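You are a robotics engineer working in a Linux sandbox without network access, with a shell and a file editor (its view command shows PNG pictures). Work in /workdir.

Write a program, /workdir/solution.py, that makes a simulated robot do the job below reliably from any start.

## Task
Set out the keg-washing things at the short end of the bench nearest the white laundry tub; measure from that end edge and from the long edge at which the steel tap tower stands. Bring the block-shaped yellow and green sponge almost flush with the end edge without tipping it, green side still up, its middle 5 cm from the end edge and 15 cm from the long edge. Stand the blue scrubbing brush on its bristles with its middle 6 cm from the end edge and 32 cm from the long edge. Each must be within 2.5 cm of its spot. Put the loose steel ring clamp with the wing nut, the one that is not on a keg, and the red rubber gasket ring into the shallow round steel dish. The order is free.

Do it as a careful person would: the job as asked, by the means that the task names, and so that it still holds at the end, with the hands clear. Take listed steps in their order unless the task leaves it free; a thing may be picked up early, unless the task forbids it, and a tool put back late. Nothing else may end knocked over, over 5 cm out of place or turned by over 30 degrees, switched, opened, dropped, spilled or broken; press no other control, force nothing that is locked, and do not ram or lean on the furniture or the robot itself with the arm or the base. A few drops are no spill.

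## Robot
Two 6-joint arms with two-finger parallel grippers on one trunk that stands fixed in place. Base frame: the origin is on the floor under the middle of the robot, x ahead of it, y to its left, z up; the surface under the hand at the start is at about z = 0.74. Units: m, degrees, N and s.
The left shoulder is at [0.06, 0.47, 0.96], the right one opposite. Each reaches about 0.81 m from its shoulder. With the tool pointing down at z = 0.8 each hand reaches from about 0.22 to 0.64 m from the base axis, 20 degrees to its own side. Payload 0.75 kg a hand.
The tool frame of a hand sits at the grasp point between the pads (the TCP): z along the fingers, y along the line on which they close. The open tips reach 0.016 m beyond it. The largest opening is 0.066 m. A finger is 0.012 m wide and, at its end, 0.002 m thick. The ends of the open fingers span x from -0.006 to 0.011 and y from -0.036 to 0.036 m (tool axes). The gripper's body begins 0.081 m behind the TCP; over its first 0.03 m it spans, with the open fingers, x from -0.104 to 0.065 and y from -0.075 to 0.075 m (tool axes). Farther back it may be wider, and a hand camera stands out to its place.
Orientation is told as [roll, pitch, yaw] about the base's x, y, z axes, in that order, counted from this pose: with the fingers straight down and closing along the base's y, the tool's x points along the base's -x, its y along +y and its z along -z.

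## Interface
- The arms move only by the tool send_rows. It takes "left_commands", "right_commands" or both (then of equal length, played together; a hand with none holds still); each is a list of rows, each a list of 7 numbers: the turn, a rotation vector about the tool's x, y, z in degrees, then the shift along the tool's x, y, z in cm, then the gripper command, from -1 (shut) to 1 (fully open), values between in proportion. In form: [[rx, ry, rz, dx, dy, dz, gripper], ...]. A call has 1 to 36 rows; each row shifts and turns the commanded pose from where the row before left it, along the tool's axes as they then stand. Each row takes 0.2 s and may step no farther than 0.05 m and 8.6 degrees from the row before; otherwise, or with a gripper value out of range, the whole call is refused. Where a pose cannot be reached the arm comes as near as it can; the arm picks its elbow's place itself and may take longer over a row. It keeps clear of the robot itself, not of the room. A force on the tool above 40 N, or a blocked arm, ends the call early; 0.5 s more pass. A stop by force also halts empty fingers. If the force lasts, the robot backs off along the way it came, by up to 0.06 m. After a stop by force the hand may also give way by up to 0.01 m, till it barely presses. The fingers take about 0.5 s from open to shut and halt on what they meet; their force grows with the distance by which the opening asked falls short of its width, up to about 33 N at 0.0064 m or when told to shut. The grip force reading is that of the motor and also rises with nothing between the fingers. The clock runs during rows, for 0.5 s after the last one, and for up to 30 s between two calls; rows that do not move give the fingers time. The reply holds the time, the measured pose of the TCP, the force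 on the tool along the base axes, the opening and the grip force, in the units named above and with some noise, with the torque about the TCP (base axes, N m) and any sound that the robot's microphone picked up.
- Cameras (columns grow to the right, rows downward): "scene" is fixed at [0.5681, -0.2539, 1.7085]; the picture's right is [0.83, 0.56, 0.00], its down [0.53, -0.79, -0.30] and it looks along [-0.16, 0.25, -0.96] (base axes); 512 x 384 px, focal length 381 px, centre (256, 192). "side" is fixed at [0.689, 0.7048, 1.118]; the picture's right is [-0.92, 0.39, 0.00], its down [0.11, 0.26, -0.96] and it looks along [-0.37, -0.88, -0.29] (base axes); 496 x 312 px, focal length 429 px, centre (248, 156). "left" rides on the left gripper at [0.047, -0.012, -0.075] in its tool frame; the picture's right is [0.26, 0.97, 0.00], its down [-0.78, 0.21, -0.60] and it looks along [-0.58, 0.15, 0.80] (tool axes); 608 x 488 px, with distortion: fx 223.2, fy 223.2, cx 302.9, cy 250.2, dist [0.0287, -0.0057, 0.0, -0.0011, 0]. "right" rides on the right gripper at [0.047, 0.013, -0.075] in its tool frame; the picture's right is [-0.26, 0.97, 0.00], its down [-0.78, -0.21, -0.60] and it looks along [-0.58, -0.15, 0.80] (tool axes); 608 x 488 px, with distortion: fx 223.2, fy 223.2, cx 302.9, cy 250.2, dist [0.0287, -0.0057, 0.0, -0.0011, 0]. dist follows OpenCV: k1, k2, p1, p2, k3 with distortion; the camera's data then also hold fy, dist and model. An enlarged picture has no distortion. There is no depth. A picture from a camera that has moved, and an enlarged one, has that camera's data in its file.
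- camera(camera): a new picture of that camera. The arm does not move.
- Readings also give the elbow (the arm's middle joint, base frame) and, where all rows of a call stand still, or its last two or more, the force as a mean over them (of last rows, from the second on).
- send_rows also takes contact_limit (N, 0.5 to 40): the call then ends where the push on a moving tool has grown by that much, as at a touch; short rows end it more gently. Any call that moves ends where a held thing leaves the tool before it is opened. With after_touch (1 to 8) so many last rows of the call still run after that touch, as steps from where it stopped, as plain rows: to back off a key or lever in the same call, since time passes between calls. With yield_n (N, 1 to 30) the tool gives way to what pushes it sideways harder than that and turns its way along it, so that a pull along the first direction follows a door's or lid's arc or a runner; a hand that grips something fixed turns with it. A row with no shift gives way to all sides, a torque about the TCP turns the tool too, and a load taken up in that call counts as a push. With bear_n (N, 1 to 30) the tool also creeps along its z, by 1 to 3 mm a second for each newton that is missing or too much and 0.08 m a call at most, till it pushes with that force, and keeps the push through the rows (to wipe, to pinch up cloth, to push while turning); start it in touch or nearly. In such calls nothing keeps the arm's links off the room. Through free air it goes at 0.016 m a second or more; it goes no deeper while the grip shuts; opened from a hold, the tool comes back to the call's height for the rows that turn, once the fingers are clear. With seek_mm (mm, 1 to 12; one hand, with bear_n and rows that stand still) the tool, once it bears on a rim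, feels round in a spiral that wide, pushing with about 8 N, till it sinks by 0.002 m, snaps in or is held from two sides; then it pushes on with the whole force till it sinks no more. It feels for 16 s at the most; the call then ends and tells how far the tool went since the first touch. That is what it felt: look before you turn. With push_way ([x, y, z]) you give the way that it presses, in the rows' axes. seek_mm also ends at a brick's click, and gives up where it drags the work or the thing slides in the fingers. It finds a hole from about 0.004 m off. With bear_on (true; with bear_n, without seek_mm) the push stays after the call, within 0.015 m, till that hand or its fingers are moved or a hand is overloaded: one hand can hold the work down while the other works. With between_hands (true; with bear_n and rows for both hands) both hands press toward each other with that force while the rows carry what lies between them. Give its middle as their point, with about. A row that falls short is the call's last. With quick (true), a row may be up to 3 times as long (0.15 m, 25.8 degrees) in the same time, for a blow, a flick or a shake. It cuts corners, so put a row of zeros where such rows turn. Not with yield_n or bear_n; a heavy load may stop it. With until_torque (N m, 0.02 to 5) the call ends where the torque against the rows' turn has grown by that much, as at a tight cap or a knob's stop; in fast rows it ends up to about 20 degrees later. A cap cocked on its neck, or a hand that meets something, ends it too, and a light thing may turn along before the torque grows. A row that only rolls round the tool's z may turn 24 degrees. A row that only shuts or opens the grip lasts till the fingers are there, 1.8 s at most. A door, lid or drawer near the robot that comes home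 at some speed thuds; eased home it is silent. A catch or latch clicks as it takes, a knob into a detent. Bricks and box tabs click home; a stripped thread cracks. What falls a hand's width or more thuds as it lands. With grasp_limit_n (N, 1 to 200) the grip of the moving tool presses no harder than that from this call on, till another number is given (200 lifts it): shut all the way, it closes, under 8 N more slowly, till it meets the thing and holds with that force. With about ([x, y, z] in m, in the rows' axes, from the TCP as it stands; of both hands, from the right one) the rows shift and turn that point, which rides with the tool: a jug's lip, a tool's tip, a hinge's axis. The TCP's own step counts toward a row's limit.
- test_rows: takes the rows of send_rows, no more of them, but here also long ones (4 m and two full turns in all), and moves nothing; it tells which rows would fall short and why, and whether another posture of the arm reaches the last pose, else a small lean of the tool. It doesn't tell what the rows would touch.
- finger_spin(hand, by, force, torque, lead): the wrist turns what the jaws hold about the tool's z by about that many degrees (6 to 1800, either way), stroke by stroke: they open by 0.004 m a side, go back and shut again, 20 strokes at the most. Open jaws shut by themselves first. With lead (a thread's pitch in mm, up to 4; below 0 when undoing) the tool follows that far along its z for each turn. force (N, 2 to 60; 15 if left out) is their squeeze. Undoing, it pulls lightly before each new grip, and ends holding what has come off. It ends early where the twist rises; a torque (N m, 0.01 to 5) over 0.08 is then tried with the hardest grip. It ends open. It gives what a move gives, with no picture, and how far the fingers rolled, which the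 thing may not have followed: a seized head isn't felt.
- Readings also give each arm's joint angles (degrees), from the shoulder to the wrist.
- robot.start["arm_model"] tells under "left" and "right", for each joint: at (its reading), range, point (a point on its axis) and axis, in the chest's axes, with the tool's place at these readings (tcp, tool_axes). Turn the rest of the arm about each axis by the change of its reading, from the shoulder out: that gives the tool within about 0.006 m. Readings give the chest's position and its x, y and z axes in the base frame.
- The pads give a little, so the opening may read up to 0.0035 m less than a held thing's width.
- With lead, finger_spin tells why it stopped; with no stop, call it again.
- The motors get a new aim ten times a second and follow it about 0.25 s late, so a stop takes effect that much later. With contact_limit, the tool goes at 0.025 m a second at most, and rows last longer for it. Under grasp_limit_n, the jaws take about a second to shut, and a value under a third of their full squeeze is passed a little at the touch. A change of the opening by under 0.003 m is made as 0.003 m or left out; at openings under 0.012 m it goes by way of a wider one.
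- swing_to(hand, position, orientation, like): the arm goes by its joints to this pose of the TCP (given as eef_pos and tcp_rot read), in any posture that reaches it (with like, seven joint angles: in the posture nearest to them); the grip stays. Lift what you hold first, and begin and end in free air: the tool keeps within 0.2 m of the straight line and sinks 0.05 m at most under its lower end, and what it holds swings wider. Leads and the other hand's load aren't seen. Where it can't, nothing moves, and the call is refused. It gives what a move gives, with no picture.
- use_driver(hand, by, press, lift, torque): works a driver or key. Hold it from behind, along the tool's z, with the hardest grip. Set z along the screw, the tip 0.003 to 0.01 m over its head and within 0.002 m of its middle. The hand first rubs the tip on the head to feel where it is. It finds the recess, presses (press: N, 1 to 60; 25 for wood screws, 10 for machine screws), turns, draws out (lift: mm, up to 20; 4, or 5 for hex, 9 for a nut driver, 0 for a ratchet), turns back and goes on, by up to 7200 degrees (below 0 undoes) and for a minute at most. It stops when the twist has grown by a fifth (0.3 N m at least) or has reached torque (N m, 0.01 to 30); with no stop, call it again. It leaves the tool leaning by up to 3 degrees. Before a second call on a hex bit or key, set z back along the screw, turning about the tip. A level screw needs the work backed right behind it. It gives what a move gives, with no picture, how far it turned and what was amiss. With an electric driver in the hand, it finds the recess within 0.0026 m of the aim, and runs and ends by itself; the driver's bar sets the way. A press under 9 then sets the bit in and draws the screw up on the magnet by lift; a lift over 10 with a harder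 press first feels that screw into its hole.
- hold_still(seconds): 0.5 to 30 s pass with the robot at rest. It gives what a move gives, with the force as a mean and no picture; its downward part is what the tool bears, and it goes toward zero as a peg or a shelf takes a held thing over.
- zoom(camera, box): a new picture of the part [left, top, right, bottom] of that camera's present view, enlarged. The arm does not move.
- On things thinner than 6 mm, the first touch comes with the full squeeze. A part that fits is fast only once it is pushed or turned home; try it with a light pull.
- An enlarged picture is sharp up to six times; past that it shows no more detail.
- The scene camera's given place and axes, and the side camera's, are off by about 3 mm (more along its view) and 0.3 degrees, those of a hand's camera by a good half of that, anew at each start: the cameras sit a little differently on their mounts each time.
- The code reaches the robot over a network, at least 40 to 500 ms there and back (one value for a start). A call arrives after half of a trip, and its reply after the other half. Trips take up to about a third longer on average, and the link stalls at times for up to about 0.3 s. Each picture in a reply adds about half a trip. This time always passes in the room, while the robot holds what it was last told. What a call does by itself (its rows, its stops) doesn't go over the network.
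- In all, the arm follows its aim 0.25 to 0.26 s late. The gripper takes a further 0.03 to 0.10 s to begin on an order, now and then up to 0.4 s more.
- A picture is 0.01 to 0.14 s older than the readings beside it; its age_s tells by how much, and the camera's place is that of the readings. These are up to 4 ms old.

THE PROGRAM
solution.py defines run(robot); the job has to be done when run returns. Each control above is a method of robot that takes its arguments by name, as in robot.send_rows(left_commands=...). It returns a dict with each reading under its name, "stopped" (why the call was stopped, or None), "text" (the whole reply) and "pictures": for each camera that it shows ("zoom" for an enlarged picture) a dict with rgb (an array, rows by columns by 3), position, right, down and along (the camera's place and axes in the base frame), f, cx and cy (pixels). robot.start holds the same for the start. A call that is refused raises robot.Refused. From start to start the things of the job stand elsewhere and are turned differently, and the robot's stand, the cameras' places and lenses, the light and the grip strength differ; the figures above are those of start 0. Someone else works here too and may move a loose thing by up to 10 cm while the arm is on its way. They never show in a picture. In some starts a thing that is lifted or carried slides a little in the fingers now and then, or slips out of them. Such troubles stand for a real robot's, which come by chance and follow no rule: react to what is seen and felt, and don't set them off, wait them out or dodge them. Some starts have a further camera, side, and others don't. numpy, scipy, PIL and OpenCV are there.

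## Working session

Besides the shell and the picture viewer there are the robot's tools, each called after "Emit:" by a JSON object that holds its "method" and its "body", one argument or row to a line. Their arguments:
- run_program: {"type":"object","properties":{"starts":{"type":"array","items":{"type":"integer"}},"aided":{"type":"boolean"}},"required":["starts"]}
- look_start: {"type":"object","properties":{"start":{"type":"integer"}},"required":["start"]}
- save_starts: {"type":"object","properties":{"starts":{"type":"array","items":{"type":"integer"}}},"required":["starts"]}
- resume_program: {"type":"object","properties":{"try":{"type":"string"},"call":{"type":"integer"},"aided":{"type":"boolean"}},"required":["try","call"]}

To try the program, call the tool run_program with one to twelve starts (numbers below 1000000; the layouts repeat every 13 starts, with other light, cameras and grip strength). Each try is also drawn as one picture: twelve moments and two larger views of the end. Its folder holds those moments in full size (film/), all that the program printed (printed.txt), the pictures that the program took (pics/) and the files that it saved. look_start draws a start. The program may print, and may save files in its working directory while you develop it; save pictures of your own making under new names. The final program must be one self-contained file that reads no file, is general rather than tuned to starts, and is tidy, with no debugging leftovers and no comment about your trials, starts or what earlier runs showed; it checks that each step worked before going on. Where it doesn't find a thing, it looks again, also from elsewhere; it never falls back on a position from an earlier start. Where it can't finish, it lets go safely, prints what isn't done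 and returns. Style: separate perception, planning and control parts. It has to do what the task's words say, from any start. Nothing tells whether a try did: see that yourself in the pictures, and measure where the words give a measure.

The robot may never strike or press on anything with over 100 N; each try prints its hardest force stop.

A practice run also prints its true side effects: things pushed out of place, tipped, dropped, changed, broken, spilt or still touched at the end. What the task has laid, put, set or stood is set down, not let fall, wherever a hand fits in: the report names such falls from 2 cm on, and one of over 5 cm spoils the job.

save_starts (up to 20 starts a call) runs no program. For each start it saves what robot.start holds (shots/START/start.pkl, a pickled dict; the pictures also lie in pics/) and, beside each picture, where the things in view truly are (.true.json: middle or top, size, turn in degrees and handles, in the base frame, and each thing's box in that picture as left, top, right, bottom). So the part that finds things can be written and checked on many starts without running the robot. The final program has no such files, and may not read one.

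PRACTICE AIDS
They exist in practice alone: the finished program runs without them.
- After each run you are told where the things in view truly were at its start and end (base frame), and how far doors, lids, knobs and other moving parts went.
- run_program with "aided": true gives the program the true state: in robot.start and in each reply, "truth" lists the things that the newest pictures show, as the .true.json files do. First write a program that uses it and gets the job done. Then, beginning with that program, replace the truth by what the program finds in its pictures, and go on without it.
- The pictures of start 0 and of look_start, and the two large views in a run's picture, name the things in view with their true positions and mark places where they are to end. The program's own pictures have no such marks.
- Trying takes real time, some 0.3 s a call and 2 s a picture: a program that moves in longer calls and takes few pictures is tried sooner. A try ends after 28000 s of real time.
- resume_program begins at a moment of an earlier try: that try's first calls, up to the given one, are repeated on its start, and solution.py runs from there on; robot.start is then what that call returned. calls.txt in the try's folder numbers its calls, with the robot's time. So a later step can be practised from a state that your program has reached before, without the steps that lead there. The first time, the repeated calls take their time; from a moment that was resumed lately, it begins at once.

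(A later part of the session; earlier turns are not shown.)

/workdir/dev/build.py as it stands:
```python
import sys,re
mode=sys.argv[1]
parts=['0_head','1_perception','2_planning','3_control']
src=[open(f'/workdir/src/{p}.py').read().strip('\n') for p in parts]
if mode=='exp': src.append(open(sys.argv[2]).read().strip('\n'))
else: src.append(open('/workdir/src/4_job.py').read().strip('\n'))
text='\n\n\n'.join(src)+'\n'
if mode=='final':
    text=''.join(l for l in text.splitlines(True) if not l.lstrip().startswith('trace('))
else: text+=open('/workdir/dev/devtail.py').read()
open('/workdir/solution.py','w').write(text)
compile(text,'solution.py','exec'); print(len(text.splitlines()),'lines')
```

Emit:
{"method": "run_program", "body": {
  "starts": [8,5,11],
  "aided": true
}}

```text
start 8: the program ran to its end; ended at 78 s after 50 calls; force stops 0; side effects: none; picture: runs/029_start8/film.png
truly, at the start (base frame, m): sponge middle [0.341, 0.281, 0.756]; bench top [0.55, -0.365, 0.74], turned 90.0 degrees; scrubbing brush middle [0.618, 0.172, 0.782], turned -180.0 degrees; spare clamp middle [0.334, -0.146, 0.749], turned 168.0 degrees; steel parts dish middle [0.556, 0.034, 0.76], turned 180.0 degrees; red spare gasket middle [0.398, 0.009, 0.742], turned 126.0 degrees; spare clamp swing bolt middle [0.287, -0.158, 0.75], turned to 0.1 degrees (shut 0.0, open 95.0); spare clamp jaw middle [0.329, -0.183, 0.749], turned to -0.1 degrees (shut 0.0, open 115.0); spare clamp wing nut middle [0.281, -0.188, 0.75], turned to 46.1 degrees (shut 0.0, open 2520.0); small keg clamp jaw middle [0.433, -0.299, 1.057], turned to -0.2 degrees (shut 0.0, open 115.0); small keg clamp wing nut middle [0.481, -0.291, 1.057], turned to 4.8 degrees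 (shut 0.0, open 2520.0); small keg cap middle [0.43, -0.321, 0.983], turned 90.0 degrees; small keg gas post middle [0.416, -0.312, 1.081], turned to 0.0 degrees (shut 0.0, open 180.0); small keg middle [0.43, -0.32, 0.898], turned 90.0 degrees; small keg clamp swing bolt middle [0.476, -0.322, 1.057], turned to 0.1 degrees (shut 0.0, open 95.0); small keg clamp middle [0.43, -0.337, 1.057], turned -8.0 degrees
truly, at the end (base frame, m): sponge middle [0.341, 0.281, 0.756]; bench top [0.55, -0.365, 0.74], turned 90.0 degrees; scrubbing brush middle [0.618, 0.172, 0.782], turned -180.0 degrees; spare clamp middle [0.551, 0.068, 0.752], turned -161.0 degrees; steel parts dish middle [0.557, 0.039, 0.76], turned 179.0 degrees; red spare gasket middle [0.398, 0.009, 0.742], turned 126.0 degrees; small keg gas post middle [0.416, -0.312, 1.081], turned to 0.0 degrees (shut 0.0, open 180.0); small keg clamp jaw middle [0.433, -0.299, 1.057], turned to -0.2 degrees (shut 0.0, open 115.0); small keg clamp middle [0.43, -0.337, 1.057], turned -8.0 degrees; small keg cap middle [0.43, -0.321, 0.983], turned 90.0 degrees; small keg clamp wing nut middle [0.481, -0.291, 1.057], turned to 4.8 degrees (shut 0.0, open 2520.0); small keg clamp swing bolt middle [0.476, -0.322, 1.057], turned to 0.1 degrees (shut 0.0, open 95.0); small keg middle [0.43, -0.32, 0.898], turned 90.0 degrees
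truly, parts that move: spare clamp swing bolt turns from 0 (shut) to 95 (open) degrees: 0.1 at the start, 0 to 0.1 on the way, -0 at the end; spare clamp jaw turns from 0 (shut) to 115 (open) degrees: -0.1 at the start, -0.1 to -0 on the way, -0 at the end; spare clamp wing nut turns from 0 (shut) to 2520 (open) degrees: 46.1 at the start, 46.1 to 47 on the way, 47 at the end; small keg clamp jaw turns from 0 (shut) to 115 (open) degrees: -0.2 at the start, -0.2 to -0.2 on the way, -0.2 at the end; small keg clamp wing nut turns from 0 (shut) to 2520 (open) degrees: 4.8 at the start, 4.8 to 4.8 on the way, 4.8 at the end; small keg gas post turns from 0 (shut) to 180 (open) degrees: 0 at the start, 0 to 0 on the way, 0 at the end; small keg clamp swing bolt turns from 0 (shut) to 95 (open) degrees: 0.1 at the start, 0.1 to 0.1 on the way, 0.1 at the end; spare clamp washer slides from 0 (shut) to 10 (open) mm: 0.2 at the start, 0.2 to 0.2 on the way, 0.2 at the end
all done

start 5: the program ran to its end; ended at 91 s after 50 calls; force stops 0; side effects: none; picture: runs/029_start5/film.png
truly, at the start (base frame, m): sponge middle [0.467, 0.125, 0.756]; bench top [0.55, -0.465, 0.74], turned 90.0 degrees; scrubbing brush middle [0.642, 0.112, 0.782], turned -180.0 degrees; spare clamp middle [0.388, -0.093, 0.749], turned 166.0 degrees; steel parts dish middle [0.6, -0.067, 0.76], turned -145.0 degrees; red spare gasket middle [0.301, 0.043, 0.742], turned -118.0 degrees; spare clamp swing bolt middle [0.341, -0.103, 0.75], turned to 0.1 degrees (shut 0.0, open 95.0); spare clamp wing nut middle [0.333, -0.133, 0.75], turned to 46.0 degrees (shut 0.0, open 2520.0); spare clamp jaw middle [0.382, -0.13, 0.749], turned to -0.1 degrees (shut 0.0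, open 115.0); small keg clamp jaw middle [0.433, -0.399, 1.057], turned to -0.2 degrees (shut 0.0, open 115.0); small keg clamp wing nut middle [0.481, -0.391, 1.057], turned to 4.7 degrees (shut 0.0, open 2520.0); small keg gas post middle [0.416, -0.412, 1.081], turned to 0.0 degrees (shut 0.0, open 180.0); small keg cap middle [0.43, -0.421, 0.983], turned 90.0 degrees; small keg middle [0.43, -0.42, 0.898], turned 90.0 degrees; small keg clamp middle [0.43, -0.437, 1.057], turned -8.0 degrees
truly, at the end (base frame, m): sponge middle [0.467, 0.125, 0.756]; bench top [0.55, -0.465, 0.74], turned 90.0 degrees; scrubbing brush middle [0.642, 0.112, 0.782], turned -180.0 degrees; spare clamp middle [0.617, -0.082, 0.753], turned 55.0 degrees; steel parts dish middle [0.598, -0.062, 0.76], turned -146.0 degrees; red spare gasket middle [0.301, 0.043, 0.742], turned -118.0 degrees; small keg gas post middle [0.416, -0.412, 1.081], turned to 0.0 degrees (shut 0.0, open 180.0); small keg clamp jaw middle [0.433, -0.399, 1.057], turned to -0.2 degrees (shut 0.0, open 115.0); small keg cap middle [0.43, -0.421, 0.983], turned 90.0 degrees; small keg clamp middle [0.43, -0.437, 1.057], turned -8.0 degrees; small keg clamp wing nut middle [0.481, -0.391, 1.057], turned to 4.7 degrees (shut 0.0, open 2520.0); small keg middle [0.43, -0.42, 0.898], turned 90.0 degrees
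truly, parts that move: spare clamp swing bolt turns from 0 (shut) to 95 (open) degrees: 0.1 at the start, -0 to 0.1 on the way, -0 at the end; spare clamp wing nut turns from 0 (shut) to 2520 (open) degrees: 46 at the start, 46 to 47.5 on the way, 47.5 at the end; spare clamp jaw turns from 0 (shut) to 115 (open) degrees: -0.1 at the start, -0.1 to -0 on the way, -0 at the end; small keg clamp jaw turns from 0 (shut) to 115 (open) degrees: -0.2 at the start, -0.2 to -0.2 on the way, -0.2 at the end; small keg clamp wing nut turns from 0 (shut) to 2520 (open) degrees: 4.7 at the start, 4.7 to 4.7 on the way, 4.7 at the end; small keg gas post turns from 0 (shut) to 180 (open) degrees: 0 at the start, 0 to 0 on the way, 0 at the end; spare clamp washer slides from 0 (shut) to 10 (open) mm: 0.2 at the start, 0.2 to 0.2 on the way, 0.2 at the end; dial turns from 0 (shut) to 355 (open) degrees: 0 at the start, 0 to 0 on the way, 0 at the end
all done

start 11: the program ran to its end; ended at 74 s after 47 calls; force stops 0; side effects: none; picture: runs/029_start11/film.png
truly, at the start (base frame, m): sponge middle [0.344, 0.13, 0.756]; bench top [0.55, -0.465, 0.74], turned 90.0 degrees; scrubbing brush middle [0.572, 0.055, 0.782], turned -180.0 degrees; spare clamp middle [0.427, -0.124, 0.749], turned -111.0 degrees; steel parts dish middle [0.583, -0.123, 0.76], turned -67.0 degrees; red spare gasket middle [0.313, -0.117, 0.742], turned -149.0 degrees; spare clamp swing bolt middle [0.431, -0.172, 0.75], turned to 0.1 degrees (shut 0.0, open 95.0); small keg clamp jaw middle [0.433, -0.399, 1.057], turned to -0.2 degrees (shut 0.0, open 115.0); spare clamp jaw middle [0.463, -0.135, 0.749], turned to -0.1 degrees (shut 0.0, open 115.0); spare clamp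 wing nut middle [0.46, -0.183, 0.75], turned to 45.8 degrees (shut 0.0, open 2520.0); small keg clamp wing nut middle [0.481, -0.391, 1.057], turned to 4.8 degrees (shut 0.0, open 2520.0); small keg gas post middle [0.417, -0.412, 1.081], turned to 0.0 degrees (shut 0.0, open 180.0); small keg cap middle [0.43, -0.421, 0.983], turned 90.0 degrees; small keg clamp middle [0.43, -0.436, 1.057], turned -8.0 degrees; small keg middle [0.43, -0.42, 0.898], turned 90.0 degrees
truly, at the end (base frame, m): sponge middle [0.344, 0.13, 0.756]; bench top [0.55, -0.465, 0.74], turned 90.0 degrees; scrubbing brush middle [0.572, 0.055, 0.782], turned -180.0 degrees; spare clamp middle [0.558, -0.146, 0.752], turned -40.0 degrees; steel parts dish middle [0.581, -0.125, 0.76], turned -67.0 degrees; red spare gasket middle [0.313, -0.117, 0.742], turned -149.0 degrees; small keg gas post middle [0.417, -0.412, 1.081], turned to 0.0 degrees (shut 0.0, open 180.0); small keg clamp jaw middle [0.433, -0.399, 1.057], turned to -0.2 degrees (shut 0.0, open 115.0); small keg cap middle [0.43, -0.421, 0.983], turned 90.0 degrees; small keg clamp middle [0.43, -0.436, 1.057], turned -8.0 degrees; small keg clamp wing nut middle [0.481, -0.391, 1.057], turned to 4.8 degrees (shut 0.0, open 2520.0); small keg middle [0.43, -0.42, 0.898], turned 90.0 degrees
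truly, parts that move: spare clamp swing bolt turns from 0 (shut) to 95 (open) degrees: 0.1 at the start, -0 to 0.1 on the way, -0 at the end; small keg clamp jaw turns from 0 (shut) to 115 (open) degrees: -0.2 at the start, -0.2 to -0.2 on the way, -0.2 at the end; spare clamp jaw turns from 0 (shut) to 115 (open) degrees: -0.1 at the start, -0.1 to -0 on the way, -0 at the end; spare clamp wing nut turns from 0 (shut) to 2520 (open) degrees: 45.8 at the start, 45.8 to 46.6 on the way, 46.6 at the end; small keg clamp wing nut turns from 0 (shut) to 2520 (open) degrees: 4.8 at the start, 4.8 to 4.8 on the way, 4.8 at the end; small keg gas post turns from 0 (shut) to 180 (open) degrees: 0 at the start, 0 to 0 on the way, 0 at the end; dial turns from 0 (shut) to 355 (open) degrees: 0 at the start, 0 to 0 on the way, 0 at the end
all done
```

```bash
cd /workdir; for s in 8 5 11; do cat runs/029_start$s/trace.txt | grep -v -E "sight|survey" | cut -c1-120; done; python dev/build.py dev
```

```text
  MOVE clamp left [ 361. -143.] [-61.  38.   0.] [568.  74.] [-29.  38.  10.] 9.2
  touch 4
  grip clamp 0.0106
  peek low model low 8 tilt 2 w 10.6 [(1, array([ 5., 23.]))]
  peek low model low 8 tilt 6 w 10.6 [(7, array([ 4., 34.]))]
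  peek rim model low 66 tilt 8 w 10.6 [(8, array([63., 97.]))]
  peek top model low 61 tilt 11 w 10.6 [(11, array([59., 99.]))]
  peek in model low 24 tilt 11 w 10.6 [(12, array([23., 63.]))]
  below 0.13 [ 2. -2.]
  reach None
all done
  MOVE clamp right [414. -96.] [128.  20.   0.] [ 599. -115.] [ 12.  38. -10.] 5.6
  touch 6
  grip clamp 0.0104
  peek low model low 14 tilt 0 w 10.4 [(1, array([ 9., 28.]))]
  peek low model low 15 tilt 3 w 10.4 [(2, array([ 6., 28.]))]
  peek rim model low 73 tilt 10 w 10.2 [(7, array([66., 91.]))]
  peek top model low 57 tilt 20 w 10.2 [(18, array([58., 94.]))]
  peek in model low 22 tilt 19 w 10.2 [(18, array([23., 58.]))]
  below 0.11 [ 6. -4.]
  reach None
all done
  MOVE clamp right [ 413. -136.] [-70.  26.   0.] [ 563. -154.] [ -2.  32. -10.] 3.3
  touch 1
  grip clamp 0.01
  peek low model low 16 tilt 0 w 10.0 [(1, array([15., 34.]))]
  peek low model low 9 tilt 3 w 10.0 [(1, array([15., 34.]))]
  peek rim model low 69 tilt 5 w 10.0 [(7, array([67., 98.]))]
  peek top model low 57 tilt 12 w 9.6 [(12, array([55., 96.]))]
  peek in model low 24 tilt 12 w 9.6 [(12, array([22., 63.]))]
  below 0.09 [-2.  6.]
  reach -4
all done
1643 lines
```

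```bash
cd /workdir && python dev/build.py final && wc -l solution.py && awk 'length>120' solution.py | head && python -m pyflakes solution.py 2>/dev/null; grep -n "trace\|TODO\|debug\|start 0\|imwrite\|pickle\|open(" solution.py | head -20
```

```text
1557 lines
1557 solution.py
```

```bash
cd /workdir && sed -n 1,420p solution.py
```

```text
"""Set out the keg-washing things at the laundry-tub end of the bench.

The robot stands at the long edge that carries the tap tower and has the tub end to its left, so
all measures are taken from the bench corner between these two edges.

Perception finds the corner and the things by fitting their shapes to the pictures. Planning picks
hand poses and ways that are in reach and clear. Control moves the hands and checks every step.
Lengths are in metres and angles in degrees; heights named "z" in a shape count from the bench top.
"""
from contextlib import suppress
from copy import copy
from dataclasses import dataclass, replace
from heapq import heappop, heappush
from itertools import count, product, takewhile

import cv2
import numpy as np
from scipy.ndimage import map_coordinates
from scipy.spatial.transform import Rotation

BENCH_Z = 0.74
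SPOTS = {"sponge": (0.15, 0.05), "brush": (0.32, 0.06)}  # from the long edge, from the end edge
PLATFORM_FRONT = 0.18   # of the robot's own platform, under its shoulders
UP = np.array([0.0, 0.0, 1.0])
TOOL_DOWN = np.diag([-1.0, 1.0, -1.0])
FULL_OPENING = 0.066
TIP_BEYOND_TCP = 0.016


def turn2(angle):
    c, s = np.cos(np.radians(angle)), np.sin(np.radians(angle))
    return np.array([[c, -s], [s, c]])


def heading(angle):
    return turn2(angle)[:, 0]


def bearing(vector):
    return float(np.degrees(np.arctan2(vector[1], vector[0])))


def wrap(angle, period=360.0):
    return (angle + period / 2) % period - period / 2


def above(xy, z):
    return np.array([xy[0], xy[1], BENCH_Z + z])


def from_rotvec(vector):
    return Rotation.from_rotvec(vector, degrees=True).as_matrix()


def to_rotvec(matrix):
    return Rotation.from_matrix(matrix).as_rotvec(degrees=True)


# --------------------------------------------------------------------------------------------------
# Perception
# --------------------------------------------------------------------------------------------------

LEAST_MATCH = 0.55
SURE_MATCH = 0.75
LEAST_KEG_MATCH = 0.38
KEG_RADIUS = 0.112
KEG_HEIGHT = 0.3
BLOWN_OUT = np.log(245)


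class Shape:
    """A solid as a stack of level slices. A part is (corners, rounding, z_low, z_high).

    Below the height mirrors_below its sides may mirror the wood, and so may show either colour.
    """

    CELL = 0.0005
    HALF = 0.2

    def __init__(self, parts, hole=0.0, mirrors_below=0.0):
        low, high = min(p[2] for p in parts), max(p[3] for p in parts)
        self.levels = np.linspace(low, high, int(np.ceil((high - low) / 0.004)) + 1)
        self.sure = self.levels >= mirrors_below
        self.reach = max(np.linalg.norm(p[0], axis=1).max() + p[1] for p in parts)
        axis = np.arange(-self.HALF, self.HALF, self.CELL, dtype=np.float32)
        points = np.stack(np.meshgrid(axis, axis, indexing="ij"), -1)
        fields = [self._polygon(points, np.array(p[0], np.float32)) - p[1] for p in parts]
        bore = hole - np.linalg.norm(points, axis=-1) if hole else -1.0
        self.slices = [np.maximum(bore, np.min([f for f, p in zip(fields, parts)
                                                if p[2] - 1e-6 <= z <= p[3] + 1e-6], axis=0))
                       for z in self.levels]
        self.plan = np.min(self.slices, axis=0)

    @staticmethod
    def _polygon(points, corners):
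        """Signed distance to a point, a line or a convex, anticlockwise polygon."""
        nearest, inside = np.inf, len(corners) > 2
        for a, b in zip(corners, np.roll(corners, -1, axis=0)):
            edge, offset = b - a, points - a
            share = np.clip(offset @ edge / max(edge @ edge, 1e-12), 0, 1)
            nearest = np.minimum(nearest, np.linalg.norm(offset - share[..., None] * edge, axis=-1))
            inside = inside & (edge[0] * offset[..., 1] > edge[1] * offset[..., 0])
        return np.where(inside, -nearest, nearest)

    def _read(self, image, local):
        index = np.moveaxis((local + self.HALF) / self.CELL, -1, 0)
        return map_coordinates(image, index, order=1, mode="nearest")

    def plan_distance(self, points, xy, yaw):
        """Distance of points from the outline as seen from straight above."""
        return self._read(self.plan, (points - xy) @ turn2(yaw))

    def ray_distance(self, origin, rays, xy, yaw):
        """By how much each ray misses the solid (below 0: hits it), measured level."""
        slope = rays[..., :2] / np.minimum(rays[..., 2:], -0.02) @ turn2(yaw)
        foot = (origin[:2] - xy) @ turn2(yaw)
        each = np.array([self._read(image, foot + slope * (BENCH_Z + z - origin[2]))
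                         for z, image in zip(self.levels, self.slices)])
        return np.maximum(each.min(axis=0), 0) + np.minimum(each[self.sure].min(axis=0), 0)


@dataclass
class Kind:
    shape: Shape
    colour: str
    level: float      # the height at which its outline is sharpest
    period: float     # the turn after which it looks the same (0 for round things)


def known_kinds():
    centre = [(0.0, 0.0)]
    sponge = [([(-0.04, -0.0245), (0.04, -0.0245), (0.04, 0.0245), (-0.04, 0.0245)], 0.008, 0.025, 0.032)]
    brush = [([(-0.073, 0), (-0.055, -0.016), (-0.036, -0.0232), (0.0735, -0.015), (0.0735, 0.015),
               (-0.036, 0.0232), (-0.055, 0.016)], 0.008, 0.027, 0.038),
             ([(-0.054, -0.004), (-0.054, 0.004)], 0.009, 0.038, 0.052),
             ([(-0.049, -0.004), (-0.049, 0.004)], 0.009, 0.052, 0.066),
             ([(0.064, -0.004), (0.064, 0.004)], 0.009, 0.038, 0.068),
             ([(-0.042, 0), (0.058, 0)], 0.010, 0.066, 0.082),
             ([(-0.042, 0), (0.059, 0)], 0.013, 0.070, 0.078),
             ([(-0.035, 0), (0.050, 0)], 0.004, 0.080, 0.084)]
    clamp = [(centre, 0.0385, 0.0, 0.016),
             ([(-0.047, 0), (-0.036, -0.005)], 0.007, 0.0, 0.016),
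             ([(0.034, -0.0125), (0.052, -0.0125)], 0.0045, 0.0, 0.016),
             ([(0.034, 0.0125), (0.052, 0.0125)], 0.0045, 0.0, 0.016),
             ([(0.046, -0.01), (0.046, 0.03)], 0.004, 0.004, 0.012),
             ([(0.046, 0.025), (0.053, 0.045), (0.039, 0.045)], 0.004, 0.004, 0.012)]
    dish = [(centre, 0.076, 0.037, 0.04), (centre, 0.072, 0.018, 0.037), (centre, 0.069, 0.0, 0.018)]
    return {"sponge": Kind(Shape(sponge), "green", 0.031, 180.0),
            "brush": Kind(Shape(brush), "blue", 0.04, 360.0),
            "clamp": Kind(Shape(clamp, hole=0.027, mirrors_below=0.011), "steel", 0.012, 360.0),
            "gasket": Kind(Shape([(centre, 0.0315, 0.001, 0.004)], hole=0.021), "red", 0.003, 0.0),
            "dish": Kind(Shape(dish, mirrors_below=0.038), "filled", 0.04, 0.0)}


@dataclass
class Thing:
    xy: np.ndarray
    yaw: float = 0.0
    match: float = 1.0    # the share of its outline that the picture bears out
    doubt: float = 0.0    # how far off the place may be, beyond the fixed camera's own error


@dataclass
class Corner:
    """The bench corner; yaw is the way across the bench, along the end edge."""
    xy: np.ndarray
    yaw: float

    def place(self, from_long, from_end):
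        return self.xy + turn2(self.yaw) @ (from_long, -from_end)

    def measure(self, xy):
        return (xy - self.xy) @ turn2(self.yaw) * (1, -1)


class Grid:
    """A level raster: rows run along the base's x, columns along its y."""

    def __init__(self, low, high, cell):
        self.cell = cell
        axes = [np.arange(a, b, cell) for a, b in zip(low, high)]
        self.xy = np.stack(np.meshgrid(*axes, indexing="ij"), -1)

    @classmethod
    def around(cls, xy, half, cell):
        half = cell * round(half / cell)
        return cls(np.subtract(xy, half), np.add(xy, half + cell / 2), cell)

    def at(self, z):
        return np.dstack([self.xy, np.full(self.xy.shape[:2], BENCH_Z + z)])


class View:
    """One picture: its camera model, and its pixels sorted by colour against that of the wood."""

    def __init__(self, picture):
        self.rgb = np.asarray(picture["rgb"])
        self.origin = np.array(picture["position"], float)
        self.axes = np.array([picture["right"], picture["down"], picture["along"]], float)
        fy = picture.get("fy") or picture["f"]
        self.lens = np.array([[picture["f"], 0, picture["cx"] - 0.5], [0, fy, picture["cy"] - 0.5], [0, 0, 1]])
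        dist = picture.get("dist")
        self.dist = np.zeros(5) if dist is None else np.array(dist, float)
        self.seen = np.ones(self.rgb.shape[:2], np.uint8)
        logs = np.log(cv2.GaussianBlur(self.rgb.astype(np.float32), (0, 0), 0.7) + 4)
        self.light = logs[..., 1]
        self.warmth = logs[..., 0] - logs[..., 2]
        self.redness = logs[..., 0] - logs[..., 1]
        self.wood = self._wood_colour()
        self.greyness = 0.14   # by how much steel is colder in colour than wood, at the least

    def _wood_colour(self):
        """The commonest of the warmer colours on the bench, whatever the camera's colour cast."""
        uv = np.argwhere((self.light > 3.6) & (np.abs(self.redness - 0.06) < 0.24))[::23, ::-1]
        if len(uv) < 10:
            return 4.9, 0.3, 0.08
        rays = self.rays(uv)
        reach = (BENCH_Z - self.origin[2]) / np.minimum(rays[:, 2], -0.01)
        xy = self.origin[:2] + rays[:, :2] * reach[:, None]
        near = (np.abs(xy - (0.55, -0.05)) < 0.25).all(axis=1)
        u, v = (uv[near] if near.sum() > 50 else uv).T
        colours = np.column_stack([c[v, u] for c in (self.light, self.warmth, self.redness)])
        wood = colours[np.argsort(colours[:, 1])[int(0.8 * len(colours))]]
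        for _ in range(5):
            wood = np.median(colours[np.abs(colours[:, 1] - wood[1]) < 0.13], axis=0)
        return tuple(wood)

    def shift(self, pivot, turn, offset):
        """Correct the camera's pose by a turn about a pivot and an offset."""
        self.origin = pivot + turn @ (self.origin - pivot) + offset
        self.axes = self.axes @ turn.T

    def hide_fingers(self, tcp, tool, opening):
        outline = [(0.007, 0.005, 0.019), (0.037, 0.03, -0.042), (0.037, 0.035, -0.06)]
        for side in (-1, 1):
            corners = np.array([(sx * half, side * (opening / 2 + y), z) for half, thick, z in outline
                                for sx in (-1, 1) for y in (-0.002, thick)])
            share = np.linspace(0, 1, 9)[:, None, None, None]
            cloud = (share * corners[:, None] + (1 - share) * corners).reshape(-1, 3)
            uv = self.pixels(tcp + cloud @ tool.T)
            uv = uv[uv[:, 0] > -1e4]
            cv2.fillConvexPoly(self.seen, cv2.convexHull(uv.astype(np.int32)), 0)

    def hide_ball(self, centre, radius):
        rim = np.array([heading(a) for a in range(0, 360, 45)]) @ self.axes[:2]
        uv = self.pixels(centre + radius * rim)
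        if (uv > -1e4).all():
            cv2.fillConvexPoly(self.seen, cv2.convexHull(uv.astype(np.int32)), 0)

    def pixels(self, points):
        x, y, z = np.moveaxis((points - self.origin) @ self.axes.T, -1, 0)
        x, y = x / np.maximum(z, 1e-6), y / np.maximum(z, 1e-6)
        r2 = np.minimum(x * x + y * y, 4.0)
        k1, k2, p1, p2, k3 = self.dist
        gain = 1 + r2 * (k1 + r2 * (k2 + r2 * k3))
        u = x * gain + 2 * p1 * x * y + p2 * (r2 + 2 * x * x)
        v = y * gain + 2 * p2 * x * y + p1 * (r2 + 2 * y * y)
        uv = np.stack([u, v], -1) * self.lens.diagonal()[:2] + self.lens[:2, 2]
        return np.where((x * x + y * y < 25)[..., None], uv, -1e5)

    def rays(self, uv):
        flat = cv2.undistortPoints(np.array(uv, np.float64).reshape(-1, 1, 2), self.lens, self.dist)[:, 0]
        rays = np.column_stack([flat, np.ones(len(flat))]) @ self.axes
        return rays / np.linalg.norm(rays, axis=1, keepdims=True)

    def sample(self, image, points):
        uv = self.pixels(points).astype(np.float32)
        return cv2.remap(image.astype(np.float32), uv[..., 0], uv[..., 1], cv2.INTER_LINEAR)

    def mask(self, colour):
        light, warmth, redness = (c - w for c, w in zip((self.light, self.warmth, self.redness), self.wood))
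        lit = self.light > 2.9
        green = (redness < -0.2) & (warmth - redness > -0.06) & lit
        blue = (warmth < -0.52) & (warmth - redness < -0.36) & lit
        red = (redness > 0.25) & (warmth - redness < 0.25) & lit
        grey = (warmth < -self.greyness) | (self.light > BLOWN_OUT)
        masks = {"green": green, "blue": blue, "red": red, "steel": grey & ~green & ~blue,
                 "filled": (grey | red) & ~green & ~blue,
                 "wood": ~grey & (np.abs(redness) < 0.15) & (warmth < 0.35) & (light > -0.4)}
        return masks[colour] & (self.seen > 0)

    def evidence(self, colour, points):
        """+1 where a point has the colour, -1 where it has another and 0 where it is not seen."""
        return self.sample(2.0 * self.mask(colour) - self.seen, points)

    def outline(self, colour):
        """Pixels on the colour's border, except where fingers or the picture's edge make it."""
        mask = cv2.medianBlur(self.mask(colour).astype(np.uint8), 3)
        free = cv2.erode(self.seen, np.ones((7, 7), np.uint8), borderValue=0) > 0
        across = np.argwhere((mask[:, 1:] != mask[:, :-1]) & free[:, 1:]) + (0, 0.5)
        down = np.argwhere((mask[1:] != mask[:-1]) & free[1:]) + (0.5, 0)
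        return np.vstack([across, down])[:, ::-1]


def correlate(image, distance, band):
    """Score a shape, given by its distance field, at every cell: colour inside, none just outside."""
    inside, outside = distance < 0, (distance > 0) & (distance < band)
    kernel = inside / max(inside.sum(), 1) - outside / max(outside.sum(), 1)
    return cv2.filter2D(image, -1, kernel.astype(np.float32) / 2, borderType=cv2.BORDER_CONSTANT)


def peak(grid, scores):
    index = np.unravel_index(np.argmax(scores), scores.shape)
    return float(scores[index]), grid.xy[index].copy()


def agreement(view, kind, xy, yaw):
    """How well the picture's colours bear out the thing at this place, from -1 to 1."""
    points = Grid.around(xy, kind.shape.reach + 0.08, 0.002).at(kind.level)
    distance = kind.shape.ray_distance(view.origin, points - view.origin, xy, yaw)
    evidence = view.evidence(kind.colour, points)
    shares = []
    for part in (distance < -0.001, (distance > 0.002) & (distance < 0.01)):
        shares.append(evidence[part].sum() / max(np.abs(evidence[part]).sum(), 0.3 * part.sum(), 1))
    return float(shares[0] - shares[1]) / 2


def border_rays(view, kind, xy, yaw, band):
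    uv = view.outline(kind.colour)
    if not len(uv):
        return np.zeros((0, 3))
    rays = view.rays(uv)
    rays = rays[np.abs(kind.shape.ray_distance(view.origin, rays, xy, yaw)) < band]
    return rays[::len(rays) // 400 + 1]


def robust_fit(misses, guess, centre, spread, scale, rounds=8):
    """Gauss-Newton on misses(parameters) with Cauchy weights and a normal prior (centre, spread)."""
    guess = np.array(guess, float)
    for _ in range(rounds):
        miss = misses(guess)
        slopes = np.column_stack([(misses(guess + d) - misses(guess - d)) / 0.04
                                  for d in np.diag(0.02 * spread)])
        weights = 40 / len(miss) / (scale ** 2 + miss ** 2)
        normal = slopes.T @ (slopes * weights[:, None]) + np.eye(len(guess))
        step = np.linalg.solve(normal, slopes.T @ (weights * miss) + (guess - centre) / spread)
        guess -= step * spread
        if np.abs(step).max() < 0.003:
            break
    return guess


def fit_thing(view, kind, xy, yaw):
    """Slide and turn the shape until its outline lies on the colour's border."""
    guess = centre = np.array([*xy, yaw])
    for band, scale in ((0.015, 0.003), (0.005, 0.0012)):
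        rays = border_rays(view, kind, guess[:2], guess[2], band)
        if len(rays) >= 20:
            guess = robust_fit(lambda g: kind.shape.ray_distance(view.origin, rays, g[:2], g[2]),
                               guess, centre, np.array([0.015, 0.015, 15.0]), scale)
    xy, yaw = guess[:2], float(wrap(guess[2], kind.period)) if kind.period else 0.0
    return Thing(xy, yaw, agreement(view, kind, xy, yaw))


def find_thing(view, kind, grid, allowed=True, tries=2):
    """The best place for the shape anywhere on the grid."""
    evidence = view.evidence(kind.colour, grid.at(kind.level))
    patch = Grid.around((0, 0), kind.shape.reach + 0.012, grid.cell).xy
    found = []
    for yaw in np.arange(0, kind.period or 1, 15.0):
        scores = correlate(evidence, kind.shape.plan_distance(patch, 0.0, yaw), 0.01)
        found.append((*peak(grid, np.where(allowed, scores, -1)), yaw))
    found.sort(key=lambda f: -f[0])
    picks = []
    for _, xy, yaw in found:
        if len(picks) < tries and all(abs(wrap(yaw - y)) > 40 or np.linalg.norm(xy - p) > 0.02 for p, y in picks):
            picks.append((xy, yaw))
    return max((fit_thing(view, kind, xy, yaw) for xy, yaw in picks), key=lambda t: t.match)


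def spot_near(view, kind, thing, radius):
    """Where a thing shows in a hand's picture, within a radius of where it is expected."""
    cell = 0.002
    patch = Grid.around(thing.xy, kind.shape.reach + 0.07, cell).at(kind.level)
    grid = Grid.around(thing.xy, kind.shape.reach + 0.07 + radius, cell)
    distance = kind.shape.ray_distance(view.origin, patch - view.origin, thing.xy, thing.yaw)
    scores = correlate(view.evidence(kind.colour, grid.at(kind.level)), distance, 0.012)
    return peak(grid, np.where(np.linalg.norm(grid.xy - thing.xy, axis=-1) <= radius, scores, -1))


def settle_camera(view, pivot, sights, roughness):
    """Correct a hand camera's pose so that things lie where they are known to be.

    Each sight is (kind, thing, the place where it shows, good to that roughness). The view is
    corrected in place; the turn about the pivot and the offset are returned.
    """
    spread = np.array([2.5] * 3 + [0.007] * 3)
    origin, axes = view.origin, view.axes

    def misses(change, borders):
        turn = from_rotvec(change[:3])
        eye = pivot + turn @ (origin - pivot) + change[3:]
        return np.concatenate([
            kind.shape.ray_distance(eye, rays @ turn.T, thing.xy, thing.yaw)
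            * min(1.0, 0.15 / np.linalg.norm(above(thing.xy, kind.level) - origin))
            for (kind, thing, _), rays in zip(sights, borders)])

    def centre_misses(change):
        turn = from_rotvec(change[:3])
        eye = pivot + turn @ (origin - pivot) + change[3:]
        result = []
        for kind, thing, shown in sights:
            ray, wanted = turn @ (above(shown, kind.level) - origin), above(thing.xy, kind.level) - eye
            result.extend(0.15 * (ray / np.linalg.norm(ray) - wanted / np.linalg.norm(wanted)))
        return np.array(result)

    change = robust_fit(centre_misses, np.zeros(6), 0.0, spread, roughness)
    for band, scale in ((0.012, 0.004), (0.008, 0.002), (0.005, 0.0012)):
        turn = from_rotvec(change[:3])
        view.shift(pivot, turn, change[3:])
        borders = [border_rays(view, kind, thing.xy, thing.yaw, band) @ turn for kind, thing, _ in sights]
        view.origin, view.axes = origin, axes
        if sum(map(len, borders)) >= 20:
            change = robust_fit(lambda c: misses(c, borders), change, 0.0, spread, scale)
    view.shift(pivot, from_rotvec(change[:3]), change[3:])
    return from_rotvec(change[:3]), change[3:]


def camera_error(view, pivot, kind, thing, radius):
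    """The error of a hand camera that best explains its picture of a thing, as (match, turn, offset).
```

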